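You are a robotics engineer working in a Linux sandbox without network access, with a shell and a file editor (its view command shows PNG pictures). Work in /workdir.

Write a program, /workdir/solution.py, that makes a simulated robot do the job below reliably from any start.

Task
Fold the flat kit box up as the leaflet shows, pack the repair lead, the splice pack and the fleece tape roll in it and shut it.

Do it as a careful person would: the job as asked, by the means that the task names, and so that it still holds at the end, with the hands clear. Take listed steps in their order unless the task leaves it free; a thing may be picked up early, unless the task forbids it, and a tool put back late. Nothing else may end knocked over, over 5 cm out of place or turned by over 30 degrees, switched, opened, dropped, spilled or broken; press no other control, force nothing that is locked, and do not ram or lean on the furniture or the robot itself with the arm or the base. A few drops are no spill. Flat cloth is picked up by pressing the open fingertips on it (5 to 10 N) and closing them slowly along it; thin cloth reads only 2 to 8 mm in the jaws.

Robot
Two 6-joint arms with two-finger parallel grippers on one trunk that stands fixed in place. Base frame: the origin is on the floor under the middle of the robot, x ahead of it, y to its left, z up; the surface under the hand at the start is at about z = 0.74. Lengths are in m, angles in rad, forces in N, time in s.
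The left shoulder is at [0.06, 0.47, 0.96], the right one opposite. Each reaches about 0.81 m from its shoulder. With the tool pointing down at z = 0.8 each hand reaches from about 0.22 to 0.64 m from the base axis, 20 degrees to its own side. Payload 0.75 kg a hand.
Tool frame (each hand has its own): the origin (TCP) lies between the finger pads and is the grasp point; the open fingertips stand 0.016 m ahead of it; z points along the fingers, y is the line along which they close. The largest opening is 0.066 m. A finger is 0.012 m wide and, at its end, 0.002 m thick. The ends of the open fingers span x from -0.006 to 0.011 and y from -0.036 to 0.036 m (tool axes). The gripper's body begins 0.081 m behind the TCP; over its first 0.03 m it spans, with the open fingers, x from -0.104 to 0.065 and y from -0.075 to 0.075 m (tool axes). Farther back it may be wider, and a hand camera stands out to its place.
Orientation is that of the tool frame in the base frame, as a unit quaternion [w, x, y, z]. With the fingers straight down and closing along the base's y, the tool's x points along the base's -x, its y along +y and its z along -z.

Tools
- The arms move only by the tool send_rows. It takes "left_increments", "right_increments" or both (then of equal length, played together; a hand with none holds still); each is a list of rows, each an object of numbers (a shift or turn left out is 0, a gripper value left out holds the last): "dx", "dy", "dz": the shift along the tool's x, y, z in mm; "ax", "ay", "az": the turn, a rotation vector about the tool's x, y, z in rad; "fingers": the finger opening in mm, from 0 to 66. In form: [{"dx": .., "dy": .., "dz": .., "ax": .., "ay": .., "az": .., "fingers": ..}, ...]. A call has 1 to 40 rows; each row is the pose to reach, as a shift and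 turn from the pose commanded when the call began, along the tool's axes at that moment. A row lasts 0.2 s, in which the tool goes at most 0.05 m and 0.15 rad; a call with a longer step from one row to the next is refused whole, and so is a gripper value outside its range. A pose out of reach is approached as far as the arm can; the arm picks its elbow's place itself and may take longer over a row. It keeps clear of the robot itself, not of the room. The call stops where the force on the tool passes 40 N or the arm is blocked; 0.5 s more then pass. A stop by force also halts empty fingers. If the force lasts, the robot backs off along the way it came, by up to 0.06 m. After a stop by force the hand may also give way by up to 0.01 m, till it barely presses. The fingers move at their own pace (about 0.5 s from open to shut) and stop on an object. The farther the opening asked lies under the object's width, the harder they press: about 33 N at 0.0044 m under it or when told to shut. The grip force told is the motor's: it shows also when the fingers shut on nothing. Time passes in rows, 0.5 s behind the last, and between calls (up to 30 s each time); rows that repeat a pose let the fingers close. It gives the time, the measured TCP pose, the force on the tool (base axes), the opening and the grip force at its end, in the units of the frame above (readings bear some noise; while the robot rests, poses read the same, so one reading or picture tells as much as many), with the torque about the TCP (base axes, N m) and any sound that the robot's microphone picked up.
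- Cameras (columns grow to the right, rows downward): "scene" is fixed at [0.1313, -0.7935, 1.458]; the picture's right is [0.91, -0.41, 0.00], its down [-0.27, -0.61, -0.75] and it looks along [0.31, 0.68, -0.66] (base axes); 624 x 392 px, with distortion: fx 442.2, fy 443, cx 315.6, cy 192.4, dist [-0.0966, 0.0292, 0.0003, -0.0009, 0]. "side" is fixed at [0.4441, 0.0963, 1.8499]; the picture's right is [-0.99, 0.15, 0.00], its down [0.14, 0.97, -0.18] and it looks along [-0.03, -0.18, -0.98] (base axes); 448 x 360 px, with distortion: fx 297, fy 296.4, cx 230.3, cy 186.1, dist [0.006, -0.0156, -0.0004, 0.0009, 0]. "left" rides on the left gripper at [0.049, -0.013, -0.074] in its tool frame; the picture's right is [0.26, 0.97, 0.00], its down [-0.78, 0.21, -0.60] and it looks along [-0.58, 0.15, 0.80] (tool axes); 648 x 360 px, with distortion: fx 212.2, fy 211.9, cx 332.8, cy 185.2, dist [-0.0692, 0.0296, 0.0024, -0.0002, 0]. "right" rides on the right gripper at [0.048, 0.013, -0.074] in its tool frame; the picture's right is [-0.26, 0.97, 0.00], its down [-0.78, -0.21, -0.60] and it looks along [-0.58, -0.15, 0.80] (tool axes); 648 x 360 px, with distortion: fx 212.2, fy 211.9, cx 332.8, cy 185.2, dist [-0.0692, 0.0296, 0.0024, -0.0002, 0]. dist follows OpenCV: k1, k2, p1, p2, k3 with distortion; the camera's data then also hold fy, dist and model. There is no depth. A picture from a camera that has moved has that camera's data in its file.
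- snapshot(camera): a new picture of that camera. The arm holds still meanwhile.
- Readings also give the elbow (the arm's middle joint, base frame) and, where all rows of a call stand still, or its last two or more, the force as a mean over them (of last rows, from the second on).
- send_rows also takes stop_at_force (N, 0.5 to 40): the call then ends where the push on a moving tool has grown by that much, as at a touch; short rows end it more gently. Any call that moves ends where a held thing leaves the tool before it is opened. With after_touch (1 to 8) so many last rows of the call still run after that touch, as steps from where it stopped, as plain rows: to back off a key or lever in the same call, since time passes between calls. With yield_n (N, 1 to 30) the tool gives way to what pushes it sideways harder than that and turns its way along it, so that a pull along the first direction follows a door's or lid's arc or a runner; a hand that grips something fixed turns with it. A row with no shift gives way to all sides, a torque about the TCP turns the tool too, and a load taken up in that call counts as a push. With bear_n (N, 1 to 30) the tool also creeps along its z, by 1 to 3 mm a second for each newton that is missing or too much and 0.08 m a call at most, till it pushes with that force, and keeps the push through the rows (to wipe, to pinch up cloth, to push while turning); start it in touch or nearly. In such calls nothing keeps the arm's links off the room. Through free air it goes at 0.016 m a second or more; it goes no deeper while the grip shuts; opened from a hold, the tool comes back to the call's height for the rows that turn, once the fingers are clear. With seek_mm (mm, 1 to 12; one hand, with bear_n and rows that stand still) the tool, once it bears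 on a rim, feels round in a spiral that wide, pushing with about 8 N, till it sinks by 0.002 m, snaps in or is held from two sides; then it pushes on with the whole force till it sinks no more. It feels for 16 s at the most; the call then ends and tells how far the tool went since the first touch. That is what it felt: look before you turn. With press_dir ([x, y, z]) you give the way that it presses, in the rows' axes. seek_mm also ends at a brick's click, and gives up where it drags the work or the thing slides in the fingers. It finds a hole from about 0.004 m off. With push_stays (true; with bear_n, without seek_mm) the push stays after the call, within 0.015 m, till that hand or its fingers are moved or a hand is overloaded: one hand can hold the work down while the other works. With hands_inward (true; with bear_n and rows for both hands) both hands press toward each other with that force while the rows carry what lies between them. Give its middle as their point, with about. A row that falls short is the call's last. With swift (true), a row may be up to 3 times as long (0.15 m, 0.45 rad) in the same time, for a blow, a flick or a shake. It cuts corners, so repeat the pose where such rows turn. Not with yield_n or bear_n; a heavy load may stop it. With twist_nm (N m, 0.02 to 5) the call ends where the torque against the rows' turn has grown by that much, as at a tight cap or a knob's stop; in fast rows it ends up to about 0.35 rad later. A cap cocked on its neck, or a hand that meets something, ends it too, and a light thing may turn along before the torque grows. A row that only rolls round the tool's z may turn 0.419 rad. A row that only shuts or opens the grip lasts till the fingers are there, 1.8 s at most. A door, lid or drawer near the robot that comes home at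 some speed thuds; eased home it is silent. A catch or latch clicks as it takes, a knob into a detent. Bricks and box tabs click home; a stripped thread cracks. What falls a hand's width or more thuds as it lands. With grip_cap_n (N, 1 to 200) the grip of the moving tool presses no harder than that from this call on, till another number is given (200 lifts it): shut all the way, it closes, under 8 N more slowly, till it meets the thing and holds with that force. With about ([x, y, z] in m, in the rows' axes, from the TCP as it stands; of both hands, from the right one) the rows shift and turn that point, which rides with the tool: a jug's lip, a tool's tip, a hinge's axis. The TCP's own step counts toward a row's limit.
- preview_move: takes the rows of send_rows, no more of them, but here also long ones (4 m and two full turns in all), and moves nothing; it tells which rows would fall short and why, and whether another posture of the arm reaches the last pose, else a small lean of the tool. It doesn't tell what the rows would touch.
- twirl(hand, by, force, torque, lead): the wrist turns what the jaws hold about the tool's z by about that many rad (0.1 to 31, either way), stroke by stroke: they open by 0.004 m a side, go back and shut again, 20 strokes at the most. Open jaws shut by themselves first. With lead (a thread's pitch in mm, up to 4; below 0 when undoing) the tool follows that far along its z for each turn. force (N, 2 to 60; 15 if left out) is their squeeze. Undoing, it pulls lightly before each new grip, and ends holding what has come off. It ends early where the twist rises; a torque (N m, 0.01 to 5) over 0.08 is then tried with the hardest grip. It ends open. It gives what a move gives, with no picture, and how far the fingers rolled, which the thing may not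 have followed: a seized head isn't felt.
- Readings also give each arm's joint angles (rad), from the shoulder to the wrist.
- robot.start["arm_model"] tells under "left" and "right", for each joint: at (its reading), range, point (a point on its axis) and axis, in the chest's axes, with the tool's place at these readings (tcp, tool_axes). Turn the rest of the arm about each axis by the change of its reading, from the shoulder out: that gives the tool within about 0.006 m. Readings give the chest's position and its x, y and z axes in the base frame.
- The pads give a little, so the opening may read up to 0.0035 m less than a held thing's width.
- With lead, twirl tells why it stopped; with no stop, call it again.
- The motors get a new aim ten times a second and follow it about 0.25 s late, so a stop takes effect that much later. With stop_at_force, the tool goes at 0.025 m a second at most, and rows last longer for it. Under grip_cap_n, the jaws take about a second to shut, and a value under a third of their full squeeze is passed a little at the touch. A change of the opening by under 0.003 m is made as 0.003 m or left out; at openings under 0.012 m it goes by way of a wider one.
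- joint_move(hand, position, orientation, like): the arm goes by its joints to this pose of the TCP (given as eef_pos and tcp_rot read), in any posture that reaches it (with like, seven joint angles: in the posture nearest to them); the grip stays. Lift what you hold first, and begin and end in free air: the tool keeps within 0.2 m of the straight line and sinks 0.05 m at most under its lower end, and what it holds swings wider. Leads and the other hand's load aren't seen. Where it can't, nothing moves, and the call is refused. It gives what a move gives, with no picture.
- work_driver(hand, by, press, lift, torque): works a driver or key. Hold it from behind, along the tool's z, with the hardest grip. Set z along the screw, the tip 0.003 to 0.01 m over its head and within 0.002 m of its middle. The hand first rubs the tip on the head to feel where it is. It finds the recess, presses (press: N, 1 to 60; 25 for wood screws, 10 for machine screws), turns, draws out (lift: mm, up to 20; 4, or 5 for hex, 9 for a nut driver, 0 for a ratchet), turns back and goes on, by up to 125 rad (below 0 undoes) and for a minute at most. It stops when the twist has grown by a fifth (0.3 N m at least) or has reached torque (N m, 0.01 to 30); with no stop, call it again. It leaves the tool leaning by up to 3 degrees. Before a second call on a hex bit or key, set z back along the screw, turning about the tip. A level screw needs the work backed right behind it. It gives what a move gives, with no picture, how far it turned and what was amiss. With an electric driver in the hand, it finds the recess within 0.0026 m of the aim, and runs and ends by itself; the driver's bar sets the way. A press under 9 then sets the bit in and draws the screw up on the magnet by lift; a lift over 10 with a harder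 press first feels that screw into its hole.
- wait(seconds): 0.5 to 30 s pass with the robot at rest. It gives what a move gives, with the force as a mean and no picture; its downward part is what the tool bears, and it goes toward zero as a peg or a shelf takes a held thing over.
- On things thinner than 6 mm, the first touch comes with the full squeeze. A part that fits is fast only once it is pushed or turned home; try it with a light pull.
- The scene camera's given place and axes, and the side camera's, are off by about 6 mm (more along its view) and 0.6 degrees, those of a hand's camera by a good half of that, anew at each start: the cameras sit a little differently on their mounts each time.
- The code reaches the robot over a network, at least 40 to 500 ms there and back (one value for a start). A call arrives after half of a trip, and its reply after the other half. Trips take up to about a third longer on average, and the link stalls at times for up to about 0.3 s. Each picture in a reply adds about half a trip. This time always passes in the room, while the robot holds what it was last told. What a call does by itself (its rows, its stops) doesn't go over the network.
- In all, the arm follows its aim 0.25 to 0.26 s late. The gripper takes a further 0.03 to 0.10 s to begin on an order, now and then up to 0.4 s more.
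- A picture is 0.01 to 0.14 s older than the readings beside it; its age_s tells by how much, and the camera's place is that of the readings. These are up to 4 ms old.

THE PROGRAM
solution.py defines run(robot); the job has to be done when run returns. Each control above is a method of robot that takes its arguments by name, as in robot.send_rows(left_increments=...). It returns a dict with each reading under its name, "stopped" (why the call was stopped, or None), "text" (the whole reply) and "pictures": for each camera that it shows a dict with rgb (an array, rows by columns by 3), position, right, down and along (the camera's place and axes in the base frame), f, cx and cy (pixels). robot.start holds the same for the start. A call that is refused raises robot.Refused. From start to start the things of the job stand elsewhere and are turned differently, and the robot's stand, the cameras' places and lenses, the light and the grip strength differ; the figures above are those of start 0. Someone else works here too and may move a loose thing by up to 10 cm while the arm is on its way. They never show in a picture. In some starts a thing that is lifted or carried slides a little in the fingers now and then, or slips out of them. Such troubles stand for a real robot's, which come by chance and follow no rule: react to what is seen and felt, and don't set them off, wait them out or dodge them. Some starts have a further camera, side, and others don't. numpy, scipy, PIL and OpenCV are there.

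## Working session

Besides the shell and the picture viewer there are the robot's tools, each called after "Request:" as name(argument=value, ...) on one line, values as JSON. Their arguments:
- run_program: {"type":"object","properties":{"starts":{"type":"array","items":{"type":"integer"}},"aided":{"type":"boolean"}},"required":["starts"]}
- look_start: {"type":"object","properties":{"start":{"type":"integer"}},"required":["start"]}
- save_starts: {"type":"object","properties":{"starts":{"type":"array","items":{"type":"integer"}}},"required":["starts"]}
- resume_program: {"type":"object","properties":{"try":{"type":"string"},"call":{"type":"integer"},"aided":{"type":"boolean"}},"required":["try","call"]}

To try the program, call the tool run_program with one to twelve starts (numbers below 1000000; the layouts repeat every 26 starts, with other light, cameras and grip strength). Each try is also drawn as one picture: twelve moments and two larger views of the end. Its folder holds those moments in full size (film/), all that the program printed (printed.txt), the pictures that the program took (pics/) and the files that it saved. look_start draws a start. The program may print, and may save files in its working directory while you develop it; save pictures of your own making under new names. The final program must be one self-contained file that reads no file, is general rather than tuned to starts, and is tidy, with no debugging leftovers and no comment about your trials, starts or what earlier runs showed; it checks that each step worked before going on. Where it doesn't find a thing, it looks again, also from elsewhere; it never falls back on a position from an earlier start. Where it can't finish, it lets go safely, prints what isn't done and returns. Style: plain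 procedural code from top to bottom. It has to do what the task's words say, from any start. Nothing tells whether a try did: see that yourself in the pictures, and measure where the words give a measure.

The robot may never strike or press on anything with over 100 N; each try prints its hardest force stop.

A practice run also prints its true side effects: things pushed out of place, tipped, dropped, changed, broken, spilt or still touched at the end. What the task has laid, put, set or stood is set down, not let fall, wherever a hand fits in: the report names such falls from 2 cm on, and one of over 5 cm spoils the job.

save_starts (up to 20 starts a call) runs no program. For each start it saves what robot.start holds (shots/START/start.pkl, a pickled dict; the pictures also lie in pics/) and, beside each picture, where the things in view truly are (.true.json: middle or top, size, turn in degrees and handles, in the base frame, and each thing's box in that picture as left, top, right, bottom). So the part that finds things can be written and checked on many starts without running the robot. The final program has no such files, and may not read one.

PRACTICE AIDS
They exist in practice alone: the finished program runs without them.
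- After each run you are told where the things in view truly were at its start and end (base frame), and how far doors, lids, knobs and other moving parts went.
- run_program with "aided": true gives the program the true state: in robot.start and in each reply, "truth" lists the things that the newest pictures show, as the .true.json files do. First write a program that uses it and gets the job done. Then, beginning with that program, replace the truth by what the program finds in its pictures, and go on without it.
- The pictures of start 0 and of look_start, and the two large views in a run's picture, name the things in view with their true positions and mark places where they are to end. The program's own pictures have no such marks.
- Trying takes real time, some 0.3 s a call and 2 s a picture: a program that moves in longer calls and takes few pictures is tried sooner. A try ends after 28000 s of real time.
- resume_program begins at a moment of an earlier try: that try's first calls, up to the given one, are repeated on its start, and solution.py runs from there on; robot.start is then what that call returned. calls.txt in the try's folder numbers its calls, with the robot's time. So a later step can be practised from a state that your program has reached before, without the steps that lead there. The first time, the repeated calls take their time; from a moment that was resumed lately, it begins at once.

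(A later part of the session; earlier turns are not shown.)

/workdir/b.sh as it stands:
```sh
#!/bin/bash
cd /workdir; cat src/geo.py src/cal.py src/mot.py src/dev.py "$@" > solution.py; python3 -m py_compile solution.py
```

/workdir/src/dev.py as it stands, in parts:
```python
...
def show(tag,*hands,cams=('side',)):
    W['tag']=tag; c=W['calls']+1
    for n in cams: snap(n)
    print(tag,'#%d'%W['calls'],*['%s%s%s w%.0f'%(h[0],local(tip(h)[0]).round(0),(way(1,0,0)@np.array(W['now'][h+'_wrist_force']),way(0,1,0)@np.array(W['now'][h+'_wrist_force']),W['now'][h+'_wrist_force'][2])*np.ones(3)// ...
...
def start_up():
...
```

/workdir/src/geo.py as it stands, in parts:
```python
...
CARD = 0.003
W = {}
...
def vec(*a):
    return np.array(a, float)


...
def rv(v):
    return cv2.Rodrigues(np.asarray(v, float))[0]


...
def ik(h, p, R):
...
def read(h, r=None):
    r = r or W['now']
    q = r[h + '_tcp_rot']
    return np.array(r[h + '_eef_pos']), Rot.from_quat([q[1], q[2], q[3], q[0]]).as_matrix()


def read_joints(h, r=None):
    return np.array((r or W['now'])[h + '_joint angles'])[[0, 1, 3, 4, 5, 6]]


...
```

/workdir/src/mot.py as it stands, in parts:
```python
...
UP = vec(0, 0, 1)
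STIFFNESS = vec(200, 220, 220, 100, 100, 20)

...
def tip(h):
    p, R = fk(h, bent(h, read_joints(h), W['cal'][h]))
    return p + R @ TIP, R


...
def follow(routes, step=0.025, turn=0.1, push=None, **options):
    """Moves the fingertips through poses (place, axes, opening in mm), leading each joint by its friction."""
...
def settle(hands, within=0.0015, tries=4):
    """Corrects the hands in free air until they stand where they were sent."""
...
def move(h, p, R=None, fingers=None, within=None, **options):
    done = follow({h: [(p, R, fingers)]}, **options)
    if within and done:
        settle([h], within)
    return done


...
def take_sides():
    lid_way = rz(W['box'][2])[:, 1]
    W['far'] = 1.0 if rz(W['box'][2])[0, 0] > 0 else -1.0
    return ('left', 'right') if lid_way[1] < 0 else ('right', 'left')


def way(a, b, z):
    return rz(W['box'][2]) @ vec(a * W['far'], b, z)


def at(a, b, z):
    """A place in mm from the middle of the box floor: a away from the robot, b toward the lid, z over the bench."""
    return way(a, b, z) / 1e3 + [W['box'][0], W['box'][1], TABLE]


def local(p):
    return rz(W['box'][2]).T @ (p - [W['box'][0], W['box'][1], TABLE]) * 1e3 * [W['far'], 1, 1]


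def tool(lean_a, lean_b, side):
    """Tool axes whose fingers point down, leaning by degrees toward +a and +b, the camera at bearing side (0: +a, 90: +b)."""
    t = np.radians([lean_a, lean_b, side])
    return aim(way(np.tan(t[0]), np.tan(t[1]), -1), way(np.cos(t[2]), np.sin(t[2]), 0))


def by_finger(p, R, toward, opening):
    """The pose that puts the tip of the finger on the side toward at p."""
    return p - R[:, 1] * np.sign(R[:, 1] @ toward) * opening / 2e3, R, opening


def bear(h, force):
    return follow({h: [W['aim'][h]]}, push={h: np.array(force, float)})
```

View /workdir/v/a.jpg

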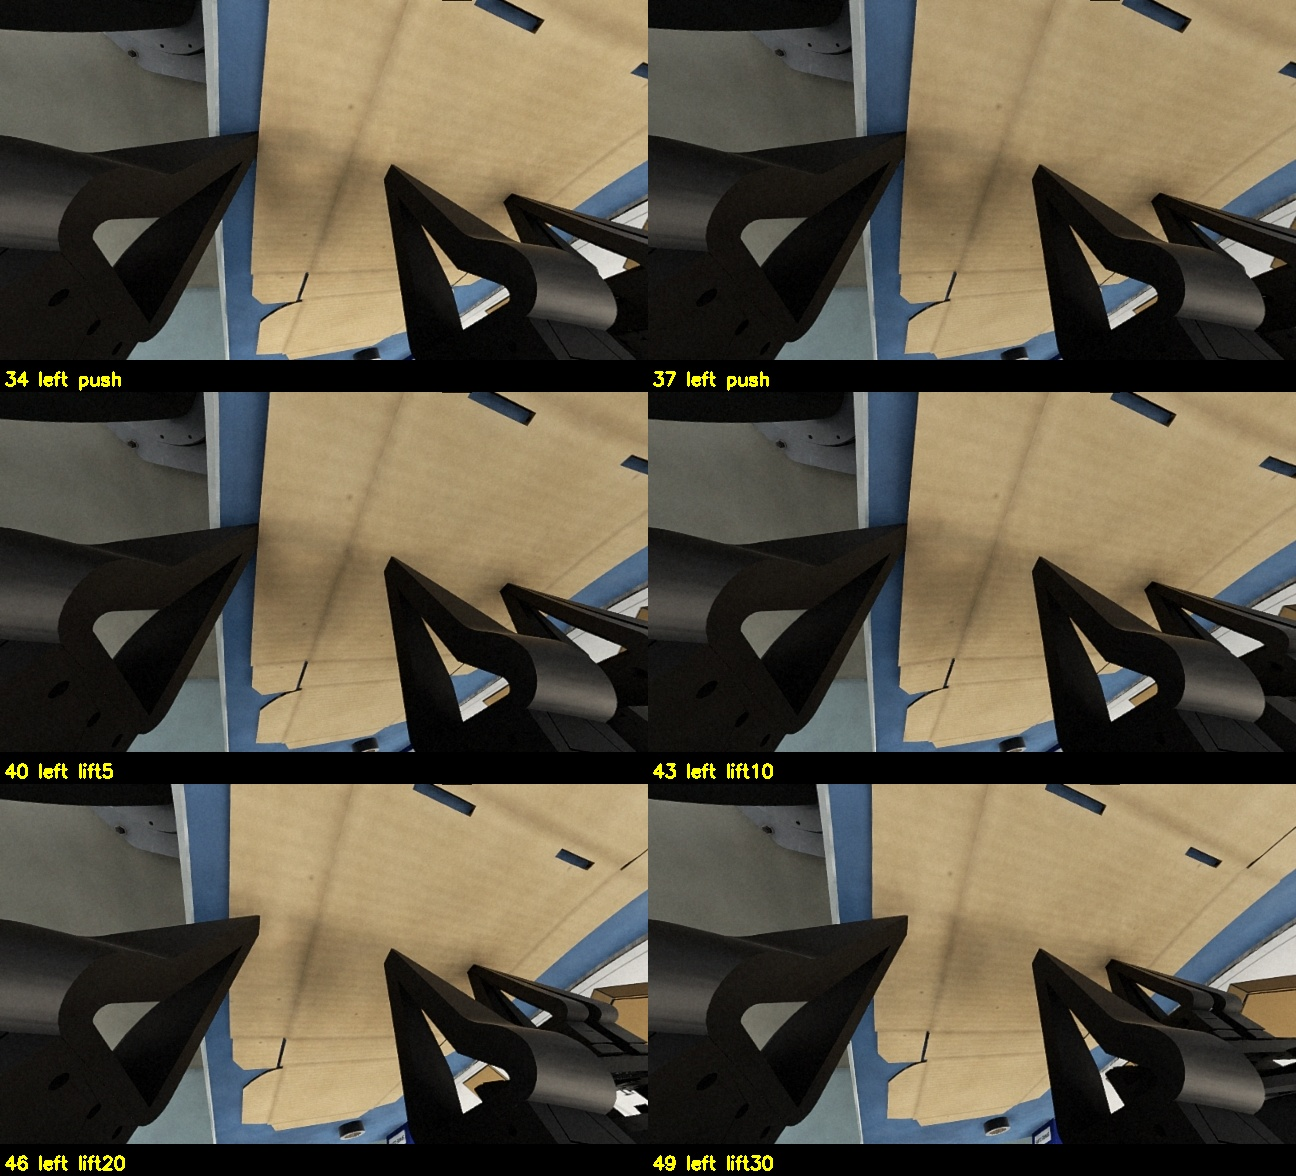

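```bash
cd /workdir; cat > src/e3.py <<'EOF'
def main():
    F,L=start_up()
    follow({L:[(vec(0.33,-0.35,0.92),tool(0,0,90),66)]})
    inn=way(1,0,0)
    def fing(lean,z,w=66,a=-90): return by_finger(at(a,-75,z),tool(lean,0,-90),inn,w)
    def g(): print('   grip %.1f w %.1f'%(W['now'][F+'_grasp_force'],W['now'][F+'_grip_width']*1e3), 'dq',(read_joints(F)-ik(F,*W['cmd'][F])).round(3)*1e3)
    for cap,P,top in ((12,22,-12),(20,25,-25)):
        follow({F:[fing(3,50),fing(3,10)]}); settle([F],0.002); move(F,*fing(3,3),within=0.0015,step=0.005); show('over',F,cams=(F,))
        bear(F,-UP*P); show('press',F,cams=(F,)); g()
        move(F,*fing(2,3,58),grip_cap_n=cap); show('close',F,cams=(F,)); g()
        p,R,w=fing(2,3,W['now'][F+'_grip_width']*1e3); follow({F:[(p,R,0)]*5}); show('squeeze',F,cams=(F,'side')); g()
        for lean in (-4,top):
            w=W['now'][F+'_grip_width']*1e3
            p,R,_=fing(lean,3,w); follow({F:[(p,R,0)]},turn=0.05); show('tilt%d'%lean,F,cams=(F,'side')); g()
        follow({F:[(p,R,66)]*3},push={F:np.zeros(3)}); show('open',F,cams=(F,'side'))
        move(F,p+UP*0.04); show('up',F,cams=(F,'side'))
EOF
./b.sh src/e3.py
```

```text
(no output)
```

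Request:
run_program(starts=[0], aided=true)

```text
start 0: the program ran to its end; ended at 80 s after 64 calls; force stops 1, the hardest at 40 N; side effects: none; picture: runs/011_start0/film.png
truly, at the start (base frame, m): flat kit box middle [0.423, -0.054, 0.741], turned -179.0 degrees; repair lead middle [0.415, 0.324, 0.75], turned -129.0 degrees; flat kit box inside top [0.423, -0.056, 0.743], turned -179.0 degrees; splice pack middle [0.558, 0.316, 0.751], turned 127.0 degrees; fleece tape roll middle [0.518, -0.493, 0.749], turned 78.0 degrees; flat kit box inner wall middle [0.42, 0.126, 0.741], turned to 0.0 degrees (shut 90.0, open 0.0); flat kit box wall top middle [0.42, 0.099, 0.741], turned to -0.0 degrees (shut 90.0, open 0.0); flat kit box front wall middle [0.421, 0.072, 0.741], turned to -0.0 degrees (shut 90.0, open 0.0); flat kit box right front ear middle [0.295, 0.071, 0.741], turned to -0.0 degrees (shut 90.0, open 0.0); flat kit box left front ear middle [0.546, 0.076, 0.741], turned to -0.0 degrees (shut 90.0, open 0.0); flat kit box right back ear middle [0.3, -0.182, 0.741], turned to 0.0 degrees (shut 90.0, open 0.0); flat kit box right side middle [0.297, -0.057, 0.741], turned to 0.0 degrees (shut 90.0, open 0.0); flat kit box back wall middle [0.426, -0.18, 0.741], turned to -0.0 degrees (shut 90.0, open 0.0); flat kit box right lid wing middle [0.312, -0.306, 0.741], turned to 0.0 degrees (shut 90.0, open 0.0); flat kit box left side middle [0.549, -0.052, 0.741], turned to 0.0 degrees (shut 90.0, open 0.0); flat kit box lid middle [0.428, -0.3, 0.741], turned to 0.0 degrees (shut 90.0, open 0.0)
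truly, at the end (base frame, m): flat kit box middle [0.427, -0.057, 0.741], turned -178.0 degrees; repair lead middle [0.415, 0.324, 0.75], turned -129.0 degrees; flat kit box inside top [0.427, -0.058, 0.743], turned -178.0 degrees; splice pack middle [0.558, 0.316, 0.751], turned 127.0 degrees; fleece tape roll middle [0.518, -0.493, 0.749], turned 78.0 degrees; flat kit box right front ear middle [0.298, 0.067, 0.744], turned to 0.1 degrees (shut 90.0, open 0.0); flat kit box right side middle [0.302, -0.061, 0.744], turned to 6.6 degrees (shut 90.0, open 0.0); flat kit box front wall middle [0.423, 0.069, 0.742], turned to 0.6 degrees (shut 90.0, open 0.0); flat kit box wall top middle [0.422, 0.096, 0.742], turned to 0.0 degrees (shut 90.0, open 0.0); flat kit box inner wall middle [0.421, 0.123, 0.742], turned to -0.0 degrees (shut 90.0, open 0.0); flat kit box right lid wing middle [0.319, -0.31, 0.742], turned to 0.2 degrees (shut 90.0, open 0.0); flat kit box right back ear middle [0.306, -0.186, 0.744], turned to 0.0 degrees (shut 90.0, open 0.0); flat kit box lid middle [0.435, -0.303, 0.742], turned to -0.1 degrees (shut 90.0, open 0.0); flat kit box back wall middle [0.431, -0.182, 0.742], turned to 0.1 degrees (shut 90.0, open 0.0); flat kit box lid flap middle [0.438, -0.419, 0.742], turned to -0.0 degrees (shut 90.0, open 0.0); flat kit box left front ear middle [0.549, 0.075, 0.742], turned to 0.3 degrees (shut 90.0, open 0.0)
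truly, parts that move: flat kit box inner wall turns from 90 (shut) to 0 (open) degrees: 0 at the start, 0 to 0 on the way, -0 at the end; flat kit box wall top turns from 90 (shut) to 0 (open) degrees: -0 at the start, -0 to -0 on the way, 0 at the end; flat kit box front wall turns from 90 (shut) to 0 (open) degrees: -0 at the start, -0 to 0.6 on the way, 0.6 at the end; flat kit box right front ear turns from 90 (shut) to 0 (open) degrees: -0 at the start, -0 to 0.1 on the way, 0.1 at the end; flat kit box left front ear turns from 90 (shut) to 0 (open) degrees: -0 at the start, -0 to 0.3 on the way, 0.3 at the end; flat kit box right back ear turns from 90 (shut) to 0 (open) degrees: 0 at the start, 0 to 0 on the way, 0 at the end; flat kit box right side turns from 90 (shut) to 0 (open) degrees: 0 at the start, 0 to 7.3 on the way, 6.6 at the end; flat kit box back wall turns from 90 (shut) to 0 (open) degrees: -0 at the start, -0 to 0.1 on the way, 0.1 at the end
box [ 432.32  -51.48 3163.2 ]
over #21 l[-124.  -76.    1.][ -5. -11.   8.] w66  |423 -54 741 -179 t0
press #23 l[-123.  -76.    1.][ 7. 11. 34.] w66  |423 -54 741 -179 t0
   grip 0.0 w 65.7 dq [ -6. -59. -38.  -5.  19.  -4.]
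close #25 l[-121.  -76.    2.][ -9. -11.  24.] w60  |423 -54 741 -179 t0
   grip 0.1 w 59.8 dq [  7. -63. -17. -13.  -4.   1.]
squeeze #28 l[-120.  -76.    2.][ 3.  7. 24.] w59  |423 -54 741 -179 t0
   grip 10.0 w 58.6 dq [  1. -49. -28. -12.   5.  -5.]
tilt-4 #31 l[-120.  -76.    5.][-2.  0. 29.] w58 Ns=7 |423 -54 741 -179 t0
   grip 9.7 w 58.3 dq [  6. -61. -21. -12.   2.   1.]
tilt-12 #34 l[-114.  -77.    8.][ -5. -10.  22.] w45  |419 -51 741 -179 t0
   grip 0.2 w 45.0 dq [ -4. -57. -25.  -5.   2.  -8.]
open #37 l[-117.  -75.   11.][-4. -7. -6.] w66  |424 -54 741 -179 t0
up #40 l[-115.  -76.   48.][ 2.  4. -8.] w66  |424 -54 741 -179 t0
over #45 l[-123.  -74.    2.][ -6. -13.   7.] w66  |424 -54 741 -179 t0
press #47 l[-123.  -74.    1.][ 9. 14. 34.] w65  |424 -54 741 -179 t0
   grip 0.1 w 65.4 dq [ -4. -61. -39.  -5.  16.  -5.]
close #49 l[-124.  -75.    1.][-9. -7. 28.] w58  |422 -54 741 -178 t0
   grip 0.0 w 58.0 dq [ 14. -70. -14. -11. -13.  -1.]
squeeze #52 l[-123.  -75.    1.][-8. -7. 29.] w56  |422 -54 741 -178 t0
   grip 19.5 w 55.8 dq [ 12. -67. -21. -11.  -5.  -4.]
tilt-4 #55 l[-122.  -75.    4.][-11. -11.  26.] w56 Ns=7 |422 -54 741 -178 t0
   grip 18.4 w 55.8 dq [ 15. -70. -16. -12.  -6.  -0.]
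tilt-25 #58 l[-115.  -76.    9.][-12. -12.  24.] w30 Ns=7 |414 -48 742 -177 t0
   grip 0.0 w 29.8 dq [  5. -60. -18.   5.   0.   1.]
  call 59 stopped in row 2 (left hand): force at 40 N 
open #61 l[-125.  -72.   18.][-2. -1.  6.] w65 Ns=7 |426 -57 741 -178 t0
up #64 l[-113.  -80.   47.][-4. -3. -7.] w66 Ns=7 |427 -57 741 -178 t0
```

```bash
cd /workdir; sed -i 's/STIFFNESS = vec(200, 220, 220, 100, 100, 20)/STIFFNESS = vec(200, 260, 280, 100, 100, 20)/' src/mot.py; cat >> src/dev.py <<'EOF'
def resume(run, call):
    for e in pickle.load(open('/workdir/runs/%s/log.pkl'%run,'rb')):
        if e[0]=='snap' and e[5]==call:
            W.update(e[7]); W['now']=e[3]; return take_sides()
EOF
cat > src/e3.py <<'EOF'
def main():
    F,L=start_up()
    follow({L:[(vec(0.33,-0.35,0.92),tool(0,0,90),66)]})
    inn=way(1,0,0)
    def fing(lean,z,w=66,a=-90): return by_finger(at(a,-75,z),tool(lean,0,-90),inn,w)
    def g(): print('   grip %.1f w %.1f'%(W['now'][F+'_grasp_force'],W['now'][F+'_grip_width']*1e3),end=' ')
    follow({F:[fing(3,50),fing(3,10)]}); settle([F],0.002); move(F,*fing(3,3),within=0.0015,step=0.005)
    bear(F,-UP*21); show('press',F,cams=(F,))
    for leans in ((-2,-6,-10),(-6,-12),(-6,-12),(-6,-12),(-6,-12),(-6,-12)):
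        th=np.radians(W['truth']['right side']['now']); w=11.5+48.4*np.cos(th)
        p,R,_=fing(2,3,w); follow({F:[(p,R,w-7)]*5},grip_cap_n=18); g(); show('squeeze',F,cams=(F,))
        for lean in leans:
            w=W['now'][F+'_grip_width']*1e3
            p,R,_=fing(lean,3,w); follow({F:[(p,R,w-5)]},turn=0.05); g(); show('tilt%d'%lean,F,cams=(F,))
        follow({F:[fing(2,3,66)]},turn=0.05); show('open',F,cams=(F,))
EOF
./b.sh src/e3.py
```

```text
(no output)
```

Request:
run_program(starts=[0], aided=true)

```text
start 0: the program ran to its end; ended at 90 s after 72 calls; force stops 0; side effects: kit box is still touched; picture: runs/012_start0/film.png
truly, at the start (base frame, m): flat kit box middle [0.423, -0.054, 0.741], turned -179.0 degrees; repair lead middle [0.415, 0.324, 0.75], turned -129.0 degrees; flat kit box inside top [0.423, -0.056, 0.743], turned -179.0 degrees; splice pack middle [0.558, 0.316, 0.751], turned 127.0 degrees; fleece tape roll middle [0.518, -0.493, 0.749], turned 78.0 degrees; flat kit box inner wall middle [0.42, 0.126, 0.741], turned to 0.0 degrees (shut 90.0, open 0.0); flat kit box wall top middle [0.42, 0.099, 0.741], turned to -0.0 degrees (shut 90.0, open 0.0); flat kit box front wall middle [0.421, 0.072, 0.741], turned to -0.0 degrees (shut 90.0, open 0.0); flat kit box right front ear middle [0.295, 0.071, 0.741], turned to -0.0 degrees (shut 90.0, open 0.0); flat kit box left front ear middle [0.546, 0.076, 0.741], turned to -0.0 degrees (shut 90.0, open 0.0); flat kit box right back ear middle [0.3, -0.182, 0.741], turned to 0.0 degrees (shut 90.0, open 0.0); flat kit box right side middle [0.297, -0.057, 0.741], turned to 0.0 degrees (shut 90.0, open 0.0); flat kit box back wall middle [0.426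, -0.18, 0.741], turned to -0.0 degrees (shut 90.0, open 0.0); flat kit box right lid wing middle [0.312, -0.306, 0.741], turned to 0.0 degrees (shut 90.0, open 0.0); flat kit box left side middle [0.549, -0.052, 0.741], turned to 0.0 degrees (shut 90.0, open 0.0); flat kit box lid middle [0.428, -0.3, 0.741], turned to 0.0 degrees (shut 90.0, open 0.0)
truly, at the end (base frame, m): flat kit box middle [0.429, -0.05, 0.741], turned -177.0 degrees; repair lead middle [0.415, 0.324, 0.75], turned -129.0 degrees; flat kit box inside top [0.429, -0.052, 0.743], turned -177.0 degrees; splice pack middle [0.558, 0.316, 0.751], turned 127.0 degrees; fleece tape roll middle [0.518, -0.493, 0.749], turned 78.0 degrees; flat kit box right front ear middle [0.297, 0.069, 0.745], turned to 0.0 degrees (shut 90.0, open 0.0); flat kit box right side middle [0.304, -0.058, 0.745], turned to 8.0 degrees (shut 90.0, open 0.0); flat kit box front wall middle [0.422, 0.075, 0.742], turned to 0.1 degrees (shut 90.0, open 0.0); flat kit box wall top middle [0.42, 0.102, 0.742], turned to -0.0 degrees (shut 90.0, open 0.0); flat kit box inner wall middle [0.419, 0.129, 0.742], turned to -0.0 degrees (shut 90.0, open 0.0); flat kit box right back ear middle [0.312, -0.183, 0.745], turned to 0.0 degrees (shut 90.0, open 0.0); flat kit box right lid wing middle [0.328, -0.306, 0.742], turned to 0.1 degrees (shut 90.0, open 0.0); flat kit box back wall middle [0.437, -0.176, 0.742], turned to 0.1 degrees (shut 90.0, open 0.0); flat kit box lid middle [0.444, -0.296, 0.742], turned to -0.1 degrees (shut 90.0, open 0.0); flat kit box lid flap middle [0.451, -0.412, 0.742], turned to 0.0 degrees (shut 90.0, open 0.0); flat kit box left front ear middle [0.547, 0.084, 0.742], turned to 0.0 degrees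 (shut 90.0, open 0.0)
truly, parts that move: flat kit box inner wall turns from 90 (shut) to 0 (open) degrees: 0 at the start, 0 to 0 on the way, -0 at the end; flat kit box wall top turns from 90 (shut) to 0 (open) degrees: -0 at the start, -0 to -0 on the way, -0 at the end; flat kit box front wall turns from 90 (shut) to 0 (open) degrees: -0 at the start, -0 to 0.1 on the way, 0.1 at the end; flat kit box right front ear turns from 90 (shut) to 0 (open) degrees: -0 at the start, -0 to -0 on the way, 0 at the end; flat kit box left front ear turns from 90 (shut) to 0 (open) degrees: -0 at the start, -0 to -0 on the way, 0 at the end; flat kit box right back ear turns from 90 (shut) to 0 (open) degrees: 0 at the start, 0 to 0 on the way, 0 at the end; flat kit box right side turns from 90 (shut) to 0 (open) degrees: 0 at the start, 0 to 24.6 on the way, 8 at the end; flat kit box back wall turns from 90 (shut) to 0 (open) degrees: -0 at the start, -0 to 0.1 on the way, 0.1 at the end
box [ 432.14  -51.17 3163.7 ]
press #22 l[-123.  -76.    1.][ 8. 13. 24.] w65  |423 -54 741 -179 t0
   grip 16.5 w 58.3 squeeze #24 l[-120.  -75.    2.][-5. -5. 24.] w58  |422 -54 741 -179 t0
   grip 16.3 w 58.0 tilt-2 #26 l[-120.  -75.    4.][-11. -16.  22.] w58 Ns=5 |422 -54 741 -179 t0
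   grip 15.8 w 58.0 tilt-6 #28 l[-120.  -75.    6.][-11. -17.  23.] w58 Ns=10 |422 -54 741 -179 t0
   grip 14.2 w 57.7 tilt-10 #30 l[-120.  -75.    8.][-13. -19.  25.] w58 Ns=15 |423 -54 741 -179 t0
open #32 l[-123.  -77.    1.][ 8. 19.  9.] w66  |424 -54 741 -179 t0
   grip 16.0 w 57.3 squeeze #34 l[-122.  -77.    1.][-11. -14.  24.] w57  |422 -53 741 -179 t0
   grip 15.5 w 57.3 tilt-6 #36 l[-121.  -77.    6.][-13. -21.  25.] w57 Ns=10 |422 -53 741 -179 t0
   grip 13.5 w 56.7 tilt-12 #38 l[-120.  -76.    8.][-16. -22.  25.] w57 Ns=18 |422 -53 741 -179 t0
open #40 l[-124.  -76.    1.][ 7. 19. 10.] w66 Ns=3 |424 -53 741 -178 t0
   grip 12.5 w 56.7 squeeze #42 l[-121.  -77.    1.][-10. -15.  24.] w57 Ns=3 |423 -53 742 -178 t0
   grip 12.1 w 56.4 tilt-6 #44 l[-120.  -76.    6.][-13. -18.  25.] w56 Ns=13 |423 -53 741 -178 t0
   grip 10.3 w 56.1 tilt-12 #46 l[-120.  -76.    9.][-14. -21.  24.] w56 Ns=20 |424 -53 741 -178 t0
open #48 l[-123.  -76.    1.][ 8. 18. 10.] w66 Ns=5 |425 -53 741 -178 t0
   grip 13.7 w 56.1 squeeze #50 l[-121.  -77.    1.][-7. -6. 24.] w56 Ns=5 |424 -52 742 -178 t0
   grip 12.1 w 55.8 tilt-6 #52 l[-121.  -76.    6.][-14. -21.  24.] w56 Ns=15 |424 -52 741 -178 t0
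   grip 9.9 w 55.2 tilt-12 #54 l[-120.  -76.    8.][-16. -22.  25.] w55 Ns=22 |424 -52 741 -178 t0
open #56 l[-123.  -76.    2.][ 8. 20.  8.] w65 Ns=6 |426 -52 741 -178 t0
   grip 8.5 w 55.5 squeeze #58 l[-121.  -77.    1.][-10. -11.  25.] w56 Ns=6 |425 -51 741 -178 t0
   grip 15.2 w 54.9 tilt-6 #60 l[-120.  -76.    6.][-14. -21.  25.] w55 Ns=16 |425 -51 741 -177 t0
   grip 12.9 w 54.2 tilt-12 #62 l[-119.  -77.    9.][-16. -22.  26.] w54 Ns=24 |426 -51 741 -177 t0
open #64 l[-123.  -77.    1.][ 9. 19.  9.] w64 Ns=7 |427 -51 741 -177 t0
   grip 8.8 w 55.2 squeeze #66 l[-121.  -78.    1.][-12. -17.  24.] w55 Ns=7 |426 -50 741 -177 t0
   grip 15.5 w 54.6 tilt-6 #68 l[-120.  -77.    5.][-14. -22.  25.] w55 Ns=18 |427 -50 741 -177 t0
   grip 13.8 w 53.9 tilt-12 #70 l[-119.  -77.    8.][-16. -21.  25.] w54 Ns=25 |427 -50 741 -177 t0
open #72 l[-123.  -77.    1.][ 8. 19.  9.] w64 Ns=8 |429 -50 741 -177 t0
```

```bash
cd /workdir
cat > src/fold.py <<'EOF'


def jaws(crease, inset, tilt, opening):
    """The pose with one fingertip on the card, inset mm behind a crease, and the other toward the flap, raised by tilt."""
    place, out, upright = crease[:3]
    R = rv(np.cross(out, UP) * np.radians(tilt)) @ upright
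    return by_finger(place - out * inset / 1e3 + UP * (CARD + 0.005 * abs(upright[2, 0])), R, -out, opening)


def flap_edge(length, angle, inset):
    t = np.radians(angle)
    return vec(inset + length * np.cos(t) + 1.5 * np.sin(t), length * np.sin(t) - 1.5 * np.cos(t) - 1.5)


def span(edge, tilt):
    t = np.radians(tilt)
    return edge @ [np.cos(t), np.sin(t)] - 0.07 * edge @ [-np.sin(t), np.cos(t)]


def seat(h, crease, inset):
    p, R, _ = jaws(crease, inset, -3, 66)
    follow({h: [(p + UP * 0.05, R, 66), (p + UP * 0.008, R, 66)]})
    settle([h], 0.002)
    move(h, p, within=0.0015, step=0.005)
    bear(h, -UP * 20)


def lift_flap(h, crease, top):
    length = crease[3]
    inset = 60 - length
    seat(h, crease, inset)
    p, R, _ = jaws(crease, inset, -2, 59)
    follow({h: [(p, R, 53)] * 5}, grip_cap_n=18)
    print('   grip %.1f w %.1f'%(W['now'][h+'_grasp_force'],W['now'][h+'_grip_width']*1e3))
    route = []
    for angle in np.linspace(4, top, 14):
        edge = flap_edge(length, angle, inset)
        w = np.linalg.norm(edge)
        route.append((*jaws(crease, inset, np.degrees(np.arctan2(edge[1], edge[0])), w - 2)[:2], w - 7))
    follow({h: route})
    print('   grip %.1f w %.1f'%(W['now'][h+'_grasp_force'],W['now'][h+'_grip_width']*1e3)); show('lifted',h,cams=(h,'scene'))
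    follow({h: [jaws(crease, inset, 30, 66), jaws(crease, inset, 0, 66)]}, turn=0.07)


def bend_flap(h, crease, inset, first, last, most):
    length = crease[3]
    route = []
    for t in np.linspace(0, 1, 14):
        tilt = most * min(1, 1.25 * t)
        route.append(jaws(crease, inset, tilt, min(66, span(flap_edge(length, first + (last - first) * t, inset), tilt))))
    follow({h: route + route[-1:] * 2}, grip_cap_n=30)
    print('   grip %.1f w %.1f want %.1f'%(W['now'][h+'_grasp_force'],W['now'][h+'_grip_width']*1e3,route[-1][2])); show('bent',h,cams=(h,'scene'))
    follow({h: [jaws(crease, inset, most, 50), jaws(crease, inset, 5, 50)]}, turn=0.07)
EOF
cat > src/e3.py <<'EOF'
def main():
    F,L=start_up()
    follow({L:[(vec(0.33,-0.35,0.92),tool(0,0,90),66)]})
    c=(at(-101.5,-80,0),way(-1,0,0),tool(0,20,-90),48.4)
    lift_flap(F,c,50); show('open',F,cams=(F,'scene'))
    th=W['truth']['right side']['now']
    move(F,*jaws(c,11,0,66),push={F:np.zeros(3)}); p,R,w=jaws(c,22,0,66); follow({F:[(W['aim'][F][0]+UP*0.004,None,None),(p+UP*0.004,R,w),(p,R,w)]},step=0.005); bear(F,-UP*18)
    for last in (90,105,115,125):
        bend_flap(F,c,22,th,last,38); show('open',F,cams=(F,'scene'))
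        th=W['truth']['right side']['now']
    W['robot'].wait(seconds=25); show('waited',F,cams=(F,'scene'))
EOF
sed -i 's#src/mot.py src/dev.py#src/mot.py src/fold.py src/dev.py#' b.sh; ./b.sh src/e3.py
```

```text
(no output)
```

Request:
run_program(starts=[0], aided=true)

```text
start 0: the program ran to its end; ended at 114 s after 61 calls; force stops 1, the hardest at 41 N; side effects: none; picture: runs/013_start0/film.png
truly, at the start (base frame, m): flat kit box middle [0.423, -0.054, 0.741], turned -179.0 degrees; repair lead middle [0.415, 0.324, 0.75], turned -129.0 degrees; flat kit box inside top [0.423, -0.056, 0.743], turned -179.0 degrees; splice pack middle [0.558, 0.316, 0.751], turned 127.0 degrees; fleece tape roll middle [0.518, -0.493, 0.749], turned 78.0 degrees; flat kit box inner wall middle [0.42, 0.126, 0.741], turned to 0.0 degrees (shut 90.0, open 0.0); flat kit box wall top middle [0.42, 0.099, 0.741], turned to -0.0 degrees (shut 90.0, open 0.0); flat kit box front wall middle [0.421, 0.072, 0.741], turned to -0.0 degrees (shut 90.0, open 0.0); flat kit box right front ear middle [0.295, 0.071, 0.741], turned to -0.0 degrees (shut 90.0, open 0.0); flat kit box left front ear middle [0.546, 0.076, 0.741], turned to -0.0 degrees (shut 90.0, open 0.0); flat kit box right back ear middle [0.3, -0.182, 0.741], turned to 0.0 degrees (shut 90.0, open 0.0); flat kit box right side middle [0.297, -0.057, 0.741], turned to 0.0 degrees (shut 90.0, open 0.0); flat kit box back wall middle [0.426, -0.18, 0.741], turned to -0.0 degrees (shut 90.0, open 0.0); flat kit box right lid wing middle [0.312, -0.306, 0.741], turned to 0.0 degrees (shut 90.0, open 0.0); flat kit box left side middle [0.549, -0.052, 0.741], turned to 0.0 degrees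 (shut 90.0, open 0.0); flat kit box lid middle [0.428, -0.3, 0.741], turned to 0.0 degrees (shut 90.0, open 0.0)
truly, at the end (base frame, m): flat kit box middle [0.429, -0.064, 0.741], turned -179.0 degrees; repair lead middle [0.415, 0.324, 0.75], turned -129.0 degrees; flat kit box inside top [0.429, -0.065, 0.743], turned -179.0 degrees; splice pack middle [0.558, 0.316, 0.751], turned 127.0 degrees; fleece tape roll middle [0.518, -0.493, 0.749], turned 78.0 degrees; flat kit box right front ear middle [0.301, 0.062, 0.745], turned to 0.0 degrees (shut 90.0, open 0.0); flat kit box right side middle [0.303, -0.066, 0.745], turned to 8.3 degrees (shut 90.0, open 0.0); flat kit box front wall middle [0.426, 0.062, 0.742], turned to 0.2 degrees (shut 90.0, open 0.0); flat kit box wall top middle [0.426, 0.09, 0.742], turned to -0.0 degrees (shut 90.0, open 0.0); flat kit box inner wall middle [0.425, 0.116, 0.742], turned to -0.0 degrees (shut 90.0, open 0.0); flat kit box right lid wing middle [0.317, -0.315, 0.742], turned to 0.0 degrees (shut 90.0, open 0.0); flat kit box right back ear middle [0.306, -0.191, 0.745], turned to -0.0 degrees (shut 90.0, open 0.0); flat kit box lid middle [0.433, -0.31, 0.741], turned to 0.0 degrees (shut 90.0, open 0.0); flat kit box left front ear middle [0.552, 0.066, 0.742], turned to 0.1 degrees (shut 90.0, open 0.0); flat kit box back wall middle [0.431, -0.189, 0.741], turned to -0.0 degrees (shut 90.0, open 0.0); flat kit box lid flap middle [0.435, -0.426, 0.741], turned to 0.0 degrees (shut 90.0, open 0.0)
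truly, parts that move: flat kit box inner wall turns from 90 (shut) to 0 (open) degrees: 0 at the start, 0 to 0 on the way, -0 at the end; flat kit box wall top turns from 90 (shut) to 0 (open) degrees: -0 at the start, -0 to -0 on the way, -0 at the end; flat kit box front wall turns from 90 (shut) to 0 (open) degrees: -0 at the start, -0 to 0.2 on the way, 0.2 at the end; flat kit box right front ear turns from 90 (shut) to 0 (open) degrees: -0 at the start, -0 to -0 on the way, 0 at the end; flat kit box left front ear turns from 90 (shut) to 0 (open) degrees: -0 at the start, -0 to 0.1 on the way, 0.1 at the end; flat kit box right back ear turns from 90 (shut) to 0 (open) degrees: 0 at the start, 0 to 0 on the way, -0 at the end; flat kit box right side turns from 90 (shut) to 0 (open) degrees: 0 at the start, 0 to 13 on the way, 8.3 at the end; flat kit box back wall turns from 90 (shut) to 0 (open) degrees: -0 at the start, -0 to -0 on the way, -0 at the end
box [ 432.29  -51.07 3165.14]
   grip 15.5 w 59.2
   grip 0.0 w 47.1
lifted #28 l[-113.  -80.   20.][-14. -13.  26.] w47 Ns=11 |422 -54 742 -179 t0
open #31 l[-127.  -80.    4.][ 7. 14.  7.] w66 Ns=11 |424 -56 742 -179 t0
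   grip 0.1 w 43.4 want 45.8
bent #37 l[-98. -79.  18.][-16. -17.  24.] w43 Ns=13 |425 -57 741 -179 t0
open #40 l[-107.  -80.    7.][ 9. 14.  6.] w50 Ns=7 |425 -57 742 -179 t0
   grip 0.0 w 32.5 want 34.7
bent #43 l[-94. -81.  15.][-17. -18.  26.] w32 Ns=8 |424 -56 741 -179 t0
  call 44 stopped in row 2 (left hand): force at 41 N 
open #46 l[-96. -78.  23.][-17. -15.   5.] w42 Ns=9 |427 -59 742 -179 t0
   grip 0.0 w 26.0 want 26.5
bent #49 l[-94. -77.  14.][-6. -5. 10.] w26 Ns=8 |424 -60 741 -178 t0
open #52 l[-103.  -79.    7.][10. 14. -5.] w50 Ns=8 |428 -61 742 -179 t0
   grip 0.1 w 17.4 want 18.1
bent #55 l[-90. -77.  12.][-19. -16.  10.] w17 Ns=8 |423 -62 741 -178 t0
open #58 l[-103.  -79.    7.][10. 12. -5.] w50 Ns=8 |429 -64 741 -179 t0
waited #60 l[-103.  -79.    7.][10. 12. -5.] w50 Ns=8 |429 -64 741 -179 t0
```

```bash
cd /workdir; python3 - <<'EOF'
s=open('src/fold.py').read()
s=s[:s.index('def lift_flap')]+'''def stroke(h, crease, inset, first, last):
    """Squeezes the flap's edge toward the finger on the card and rocks the hand over that finger, which bends the crease."""
    edges = [flap_edge(crease[3], angle, inset) for angle in np.linspace(first, last, 8)]
    tilts = [np.degrees(np.arctan2(e[1], e[0]) - np.arctan2(edges[0][1], edges[0][0])) - 2.5 for e in edges]
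    route = [(*jaws(crease, inset, tilt, span(e, tilt) - 1.5)[:2], max(0, span(e, tilt) - 7)) for e, tilt in zip(edges, tilts)]
    follow({h: route[:1] * 5 + route}, grip_cap_n=18)
    print('   to %.0f tilt %.0f grip %.1f w %.1f want %.1f'%(last,tilts[-1],W['now'][h+'_grasp_force'],W['now'][h+'_grip_width']*1e3,span(edges[-1],tilts[-1])),end=' '); show('bent',h,cams=(h,))
    wide = min(66, span(flap_edge(crease[3], last - 30, inset), 0) + 8)
    follow({h: [jaws(crease, inset, tilts[-1] * 0.7, wide), jaws(crease, inset, -2.5, wide)]})
'''
open('src/fold.py','w').write(s)
EOF
cat > src/e3.py <<'EOF'
def main():
    F,L=start_up()
    follow({L:[(vec(0.33,-0.35,0.92),tool(0,0,90),66)]})
    c=(at(-101.5,-80,0),way(-1,0,0),tool(0,15,-90),48.4)
    seat(F,c,11.5); th=0
    for gain in (22,36,44,44,44,40,40):
        stroke(F,c,11.5,th,th+gain); show('open',F,cams=(F,'scene'))
        th=W['truth']['right side']['now']
    W['robot'].wait(seconds=25); show('waited',F,cams=(F,'scene'))
EOF
./b.sh src/e3.py
```

```text
(no output)
```

Request:
run_program(starts=[0], aided=true)

```text
start 0: the program ran to its end; ended at 115 s after 62 calls; force stops 1, the hardest at 40 N; side effects: none; picture: runs/014_start0/film.png
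truly, at the start (base frame, m): flat kit box middle [0.423, -0.054, 0.741], turned -179.0 degrees; repair lead middle [0.415, 0.324, 0.75], turned -129.0 degrees; flat kit box inside top [0.423, -0.056, 0.743], turned -179.0 degrees; splice pack middle [0.558, 0.316, 0.751], turned 127.0 degrees; fleece tape roll middle [0.518, -0.493, 0.749], turned 78.0 degrees; flat kit box inner wall middle [0.42, 0.126, 0.741], turned to 0.0 degrees (shut 90.0, open 0.0); flat kit box wall top middle [0.42, 0.099, 0.741], turned to -0.0 degrees (shut 90.0, open 0.0); flat kit box front wall middle [0.421, 0.072, 0.741], turned to -0.0 degrees (shut 90.0, open 0.0); flat kit box right front ear middle [0.295, 0.071, 0.741], turned to -0.0 degrees (shut 90.0, open 0.0); flat kit box left front ear middle [0.546, 0.076, 0.741], turned to -0.0 degrees (shut 90.0, open 0.0); flat kit box right back ear middle [0.3, -0.182, 0.741], turned to 0.0 degrees (shut 90.0, open 0.0); flat kit box right side middle [0.297, -0.057, 0.741], turned to 0.0 degrees (shut 90.0, open 0.0); flat kit box back wall middle [0.426, -0.18, 0.741], turned to -0.0 degrees (shut 90.0, open 0.0); flat kit box right lid wing middle [0.312, -0.306, 0.741], turned to 0.0 degrees (shut 90.0, open 0.0); flat kit box left side middle [0.549, -0.052, 0.741], turned to 0.0 degrees (shut 90.0, open 0.0); flat kit box lid middle [0.428, -0.3, 0.741], turned to 0.0 degrees (shut 90.0, open 0.0)
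truly, at the end (base frame, m): flat kit box middle [0.447, -0.061, 0.741], turned 177.0 degrees; repair lead middle [0.415, 0.324, 0.75], turned -129.0 degrees; flat kit box inside top [0.447, -0.063, 0.743], turned 177.0 degrees; splice pack middle [0.558, 0.316, 0.751], turned 127.0 degrees; fleece tape roll middle [0.518, -0.493, 0.749], turned 78.0 degrees; flat kit box right front ear middle [0.328, 0.072, 0.742], turned to 0.7 degrees (shut 90.0, open 0.0); flat kit box right side middle [0.321, -0.055, 0.741], turned to -0.0 degrees (shut 90.0, open 0.0); flat kit box front wall middle [0.453, 0.064, 0.742], turned to 0.2 degrees (shut 90.0, open 0.0); flat kit box wall top middle [0.454, 0.092, 0.742], turned to -0.0 degrees (shut 90.0, open 0.0); flat kit box inner wall middle [0.456, 0.118, 0.742], turned to -0.0 degrees (shut 90.0, open 0.0); flat kit box right lid wing middle [0.319, -0.305, 0.742], turned to 0.0 degrees (shut 90.0, open 0.0); flat kit box right back ear middle [0.315, -0.18, 0.742], turned to 0.2 degrees (shut 90.0, open 0.0); flat kit box lid middle [0.435, -0.307, 0.741], turned to 0.0 degrees (shut 90.0, open 0.0); flat kit box lid flap middle [0.429, -0.423, 0.741], turned to 0.0 degrees (shut 90.0, open 0.0); flat kit box back wall middle [0.441, -0.187, 0.741], turned to -0.0 degrees (shut 90.0, open 0.0); flat kit box left front ear middle [0.579, 0.06, 0.742], turned to 0.2 degrees (shut 90.0, open 0.0)
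truly, parts that move: flat kit box inner wall turns from 90 (shut) to 0 (open) degrees: 0 at the start, 0 to 0 on the way, -0 at the end; flat kit box wall top turns from 90 (shut) to 0 (open) degrees: -0 at the start, -0 to -0 on the way, -0 at the end; flat kit box front wall turns from 90 (shut) to 0 (open) degrees: -0 at the start, -0 to 0.2 on the way, 0.2 at the end; flat kit box right front ear turns from 90 (shut) to 0 (open) degrees: -0 at the start, -0 to 0.7 on the way, 0.7 at the end; flat kit box left front ear turns from 90 (shut) to 0 (open) degrees: -0 at the start, -0 to 0.2 on the way, 0.2 at the end; flat kit box right back ear turns from 90 (shut) to 0 (open) degrees: 0 at the start, 0 to 0.2 on the way, 0.2 at the end; flat kit box right side turns from 90 (shut) to 0 (open) degrees: 0 at the start, 0 to 0.2 on the way, -0 at the end; flat kit box back wall turns from 90 (shut) to 0 (open) degrees: -0 at the start, -0 to -0 on the way, -0 at the end
box [ 431.99  -50.73 3163.54]
   to 22 tilt 15 grip 0.1 w 52.1 want 59.0 bent #26 l[-119.  -80.   12.][ -9. -11.  22.] w52  |421 -54 741 -179 t0
  call 27 stopped in row 1 (left hand): force at 40 N 
open #29 l[-123.  -78.   14.][0. 3. 4.] w65  |423 -56 741 -179 t0
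   to 36 tilt 27 grip 0.0 w 50.2 want 57.6 bent #31 l[-116.  -80.   17.][-12. -14.   6.] w50  |424 -55 741 -179 t0
open #34 l[-120.  -83.    3.][ 8. 13. -5.] w66  |428 -55 742 -180 t0
   to 44 tilt 34 grip 0.0 w 49.6 want 56.6 bent #36 l[-113.  -80.   20.][-14. -14.   5.] w50  |428 -56 741 -180 t0
open #39 l[-120.  -83.    3.][ 9. 12. -5.] w66  |432 -56 741 180 t0
   to 44 tilt 34 grip 0.0 w 49.6 want 56.6 bent #41 l[-114.  -79.   20.][-14. -15.   6.] w50  |431 -57 741 180 t0
open #44 l[-121.  -83.    3.][ 8. 14. -4.] w66  |436 -58 741 179 t0
   to 44 tilt 34 grip 0.2 w 49.9 want 56.6 bent #46 l[-113.  -80.   20.][-14. -14.   5.] w50  |435 -60 741 179 t0
open #49 l[-120.  -83.    3.][ 8. 13. -5.] w66  |439 -59 741 178 t0
   to 40 tilt 30 grip 0.0 w 49.9 want 57.2 bent #51 l[-115.  -80.   18.][-13. -14.   6.] w50  |439 -60 742 179 t0
open #54 l[-120.  -83.    3.][ 8. 14. -4.] w66  |443 -60 741 178 t0
   to 40 tilt 30 grip 0.1 w 50.2 want 57.2 bent #56 l[-115.  -79.   18.][-13. -14.   7.] w50  |443 -62 741 178 t0
open #59 l[-120.  -83.    3.][ 8. 13. -6.] w66  |447 -61 741 177 t0
waited #61 l[-120.  -83.    3.][ 8. 13. -6.] w66  |447 -61 741 177 t0
```

```bash
cd /workdir; cat > an_f.py <<'EOF'
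import sys
for f in ('geo','cal','mot'): exec(open('src/%s.py'%f).read())
np.set_printoptions(precision=1)
L=pickle.load(open(sys.argv[1]+'/log.pkl','rb')); h=sys.argv[2]; lo,hi=map(int,sys.argv[3].split('-'))
for e in L:
    if e[0]=='snap' and e[5]>=lo: W.update(e[7]); break
for e in L:
    if e[0]=='move' and lo<=e[4]<=hi:
        cmd,r=e[1],e[2]; W['now']=r
        q=read_joints(h,r); qc=ik(h,*cmd[h]); p,R=tip(h); w=r[h+'_grip_width']
        loc=lambda v: local(p+v/1e3)-local(p)
        print(e[4],'f',local(p+R[:,1]*w/2),local(p-R[:,1]*w/2),'tilt %.1f'%np.degrees(np.arcsin(R[2,1])),'dq',((q-qc)*1e3).round(0),'F',loc(np.array(r[h+'_wrist_force'])).round(0),'M',(loc(np.array(r[h+'_moment']))*10).round(0),'w%.1f g%.0f'%(w*1e3,r[h+'_grasp_force']),'STOP'*bool(r['stopped']))
EOF
python3 an_f.py runs/012_start0 left 17-38; echo; python3 an_f.py runs/013_start0 left 17-28; echo; python3 an_f.py runs/014_start0 left 17-28
```

```text
17 f [-87.9 -77.4   8.4] [-153.7  -77.7    4.3] tilt 3.6 dq [ -4. -10. -11.  -8.   7.  -2.] F [-0. -2.  4.] M [ 2. -2.  0.] w66.0 g0 
18 f [-88.6 -74.4  10.7] [-154.5  -74.9    6.9] tilt 3.3 dq [ -2.  29.  -3. -10.   5.   2.] F [-3. -7. -6.] M [-2.  2.  0.] w66.0 g0 
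19 f [-88.2 -72.    4.6] [-154.   -72.1    0.7] tilt 3.5 dq [ -1.  -8. -10. -11.   9.   2.] F [-1. -1.  4.] M [ 3. -2.  0.] w66.0 g0 
20 f [-89.5 -73.9   2.9] [-155.4  -74.    -0.7] tilt 3.1 dq [ -1.  32. -23. -14.   7.   4.] F [ 7. 14. -6.] M [-3.  2. -1.] w66.0 g0 
21 f [-90.4 -76.    2.9] [-155.4  -75.6   -0.3] tilt 2.8 dq [ -5. -51. -36.  -8.   7.   4.] F [ 8. 14. 25.] M [ 1. -6. -1.] w65.1 g0 
23 f [-91.  -75.    3.2] [-149.3  -75.     1. ] tilt 2.2 dq [  2. -52. -15. -15.   3.   6.] F [-5. -5. 24.] M [ 1.  8. -1.] w58.3 g16 
25 f [-91.  -75.2   3.2] [-149.   -75.2    4.8] tilt -1.6 dq [  5. -55.  -8. -15.  -2.   9.] F [-11. -15.  22.] M [-1. 10.  0.] w58.0 g16 
27 f [-91.3 -75.3   2.7] [-149.   -75.3    8.4] tilt -5.6 dq [  6. -53.  -9. -15.   2.  10.] F [-11. -16.  23.] M [-1. 11.  0.] w58.0 g16 
29 f [-91.5 -75.3   2.8] [-148.3  -75.4   12.6] tilt -9.7 dq [  6. -53. -11. -11.   7.  10.] F [-13. -19.  25.] M [-1. 12.  1.] w57.7 g14 
31 f [-90.1 -76.    2.5] [-156.1  -77.1   -0.5] tilt 2.5 dq [  1. -11. -32.  -4.   7. -11.] F [ 8. 20. 10.] M [ 2.  1. -1.] w66.0 g0 
33 f [-93.1 -76.2   2.5] [-150.3  -77.1   -0. ] tilt 2.6 dq [  9. -50. -15. -10.  12.   6.] F [-11. -14.  25.] M [-1.  7.  0.] w57.3 g16 
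35 f [-92.2 -76.7   2.8] [-149.2  -77.4    8.4] tilt -5.6 dq [  7. -57.  -2. -17.   3.   1.] F [-13. -20.  26.] M [-1. 11. -1.] w57.3 g16 
37 f [-92.6 -76.2   2.5] [-148.1  -76.8   14.1] tilt -11.8 dq [  6. -55.  -5. -10.   8.  -0.] F [-16. -21.  25.] M [-1. 12.  0.] w56.7 g14 

17 f [-89.4 -82.2  10.7] [-155.2  -82.6    6.6] tilt 3.5 dq [ -1. -11. -10. -26.   9.  19.] F [ 1. -0.  5.] M [ 3. -2. -1.] w66.0 g0 
18 f [-90.8 -78.2  12.6] [-156.7  -78.7    9.5] tilt 2.7 dq [ -0.  31.  -3. -19.  10.  13.] F [-2. -2. -9.] M [-2.  1.  1.] w66.0 g0 
19 f [-89.3 -77.    7.2] [-155.2  -77.1    3.7] tilt 3.1 dq [ -0. -12. -11. -21.  16.  16.] F [-1. -1.  5.] M [ 3. -2. -1.] w66.0 g0 
20 f [-89.4 -77.9   5.1] [-155.3  -78.     1.7] tilt 3.0 dq [ -2. -10. -17.  -9.  11.   4.] F [ 6.  6. 11.] M [ 4. -7. -3.] w66.0 g0 
21 f [-88.  -79.2   6.5] [-153.9  -79.1    2.2] tilt 3.7 dq [  0.  28. -17. -16.   1.  14.] F [ 7. 13. -9.] M [-3.  1.  2.] w66.0 g0 
22 f [-89.3 -80.7   5.9] [-154.9  -80.3    2.6] tilt 2.9 dq [ -1. -14. -13.  -6.   0.   6.] F [6. 8. 7.] M [ 2. -3. -1.] w65.7 g0 
23 f [-88.4 -81.3   5.3] [-154.3  -80.6    2.1] tilt 2.8 dq [ -5. -15.   1.  -7.   1.   8.] F [ -6. -11.   8.] M [-1. -1.  1.] w66.0 g0 
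24 f [-88.6 -81.9   5.1] [-153.9  -80.9    2. ] tilt 2.7 dq [ -8. -55. -32.  -2.  -7.  20.] F [ 8.  9. 26.] M [ 2. -9. -1.] w65.4 g0 
25 f [-90.5 -80.9   5.4] [-149.6  -81.3    3.2] tilt 2.1 dq [  0. -57. -16.  -9.  -5.   9.] F [ -9. -13.  25.] M [-2. 10.  3.] w59.2 g16 
26 f [-94.7 -79.7   5.6] [-131.9  -79.9   34.4] tilt -37.8 dq [  5. -56.  -5.  14.   8.   5.] F [-14. -13.  26.] M [2. 6. 1.] w47.1 g0 

17 f [-90.4 -82.   10.2] [-156.3  -81.9    6.4] tilt 3.3 dq [ -1. -12.  -6. -20.   5.  16.] F [-0. -1.  5.] M [ 3. -2. -1.] w66.0 g0 
18 f [-90.4 -78.8  12.8] [-156.3  -78.8    9.5] tilt 2.8 dq [  4.  28.   0. -18.   6.  16.] F [-2. -3. -7.] M [-2.  3.  0.] w66.0 g0 
19 f [-88.6 -78.    5.9] [-154.5  -78.1    2.4] tilt 3.1 dq [  3. -12.  -7. -19.  12.  15.] F [-2. -3.  5.] M [ 2. -2. -1.] w66.0 g0 
20 f [-88.  -78.5   5.7] [-153.9  -78.5    2. ] tilt 3.2 dq [  1. -13. -13. -15.   5.  10.] F [-0. -0.  8.] M [-2. -1. -1.] w66.0 g0 
21 f [-88.6 -78.9   5.6] [-154.4  -78.1    1.8] tilt 3.3 dq [ -0. -13. -15.  -3.  -2.  14.] F [-1.  0. 10.] M [-3. -3.  1.] w66.0 g0 
22 f [-88.9 -79.1   5.5] [-154.5  -78.3    1.9] tilt 3.1 dq [  1. -14. -16. -17.  -4.  23.] F [6. 9. 6.] M [ 1. -1.  1.] w65.7 g0 
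23 f [-88.4 -79.4   5.4] [-153.7  -78.5    2. ] tilt 3.0 dq [ -2. -14. -18. -16.  -7.  30.] F [4. 7. 6.] M [ 0. -1.  0.] w65.4 g0 
24 f [-88.8 -79.3   5.6] [-153.8  -78.8    2.1] tilt 3.1 dq [ -4. -54. -37.   4. -19.  26.] F [13. 20. 21.] M [ 2. -6.  1.] w65.1 g0 
25 f [-93.9 -79.1   5.1] [-144.2  -80.6   18.5] tilt -14.9 dq [  2. -54. -14.  -5.  -2.  -2.] F [ -9. -10.  23.] M [-0.  9.  1.] w52.1 g0 
27 f [-91.9 -77.1   5.2] [-154.8  -78.9   22.8] tilt -15.6 dq [-114.   83. -243.  304.  359. -241.] F [1. 3. 4.] M [ 2.  1. -0.] w65.4 g0 STOP
```

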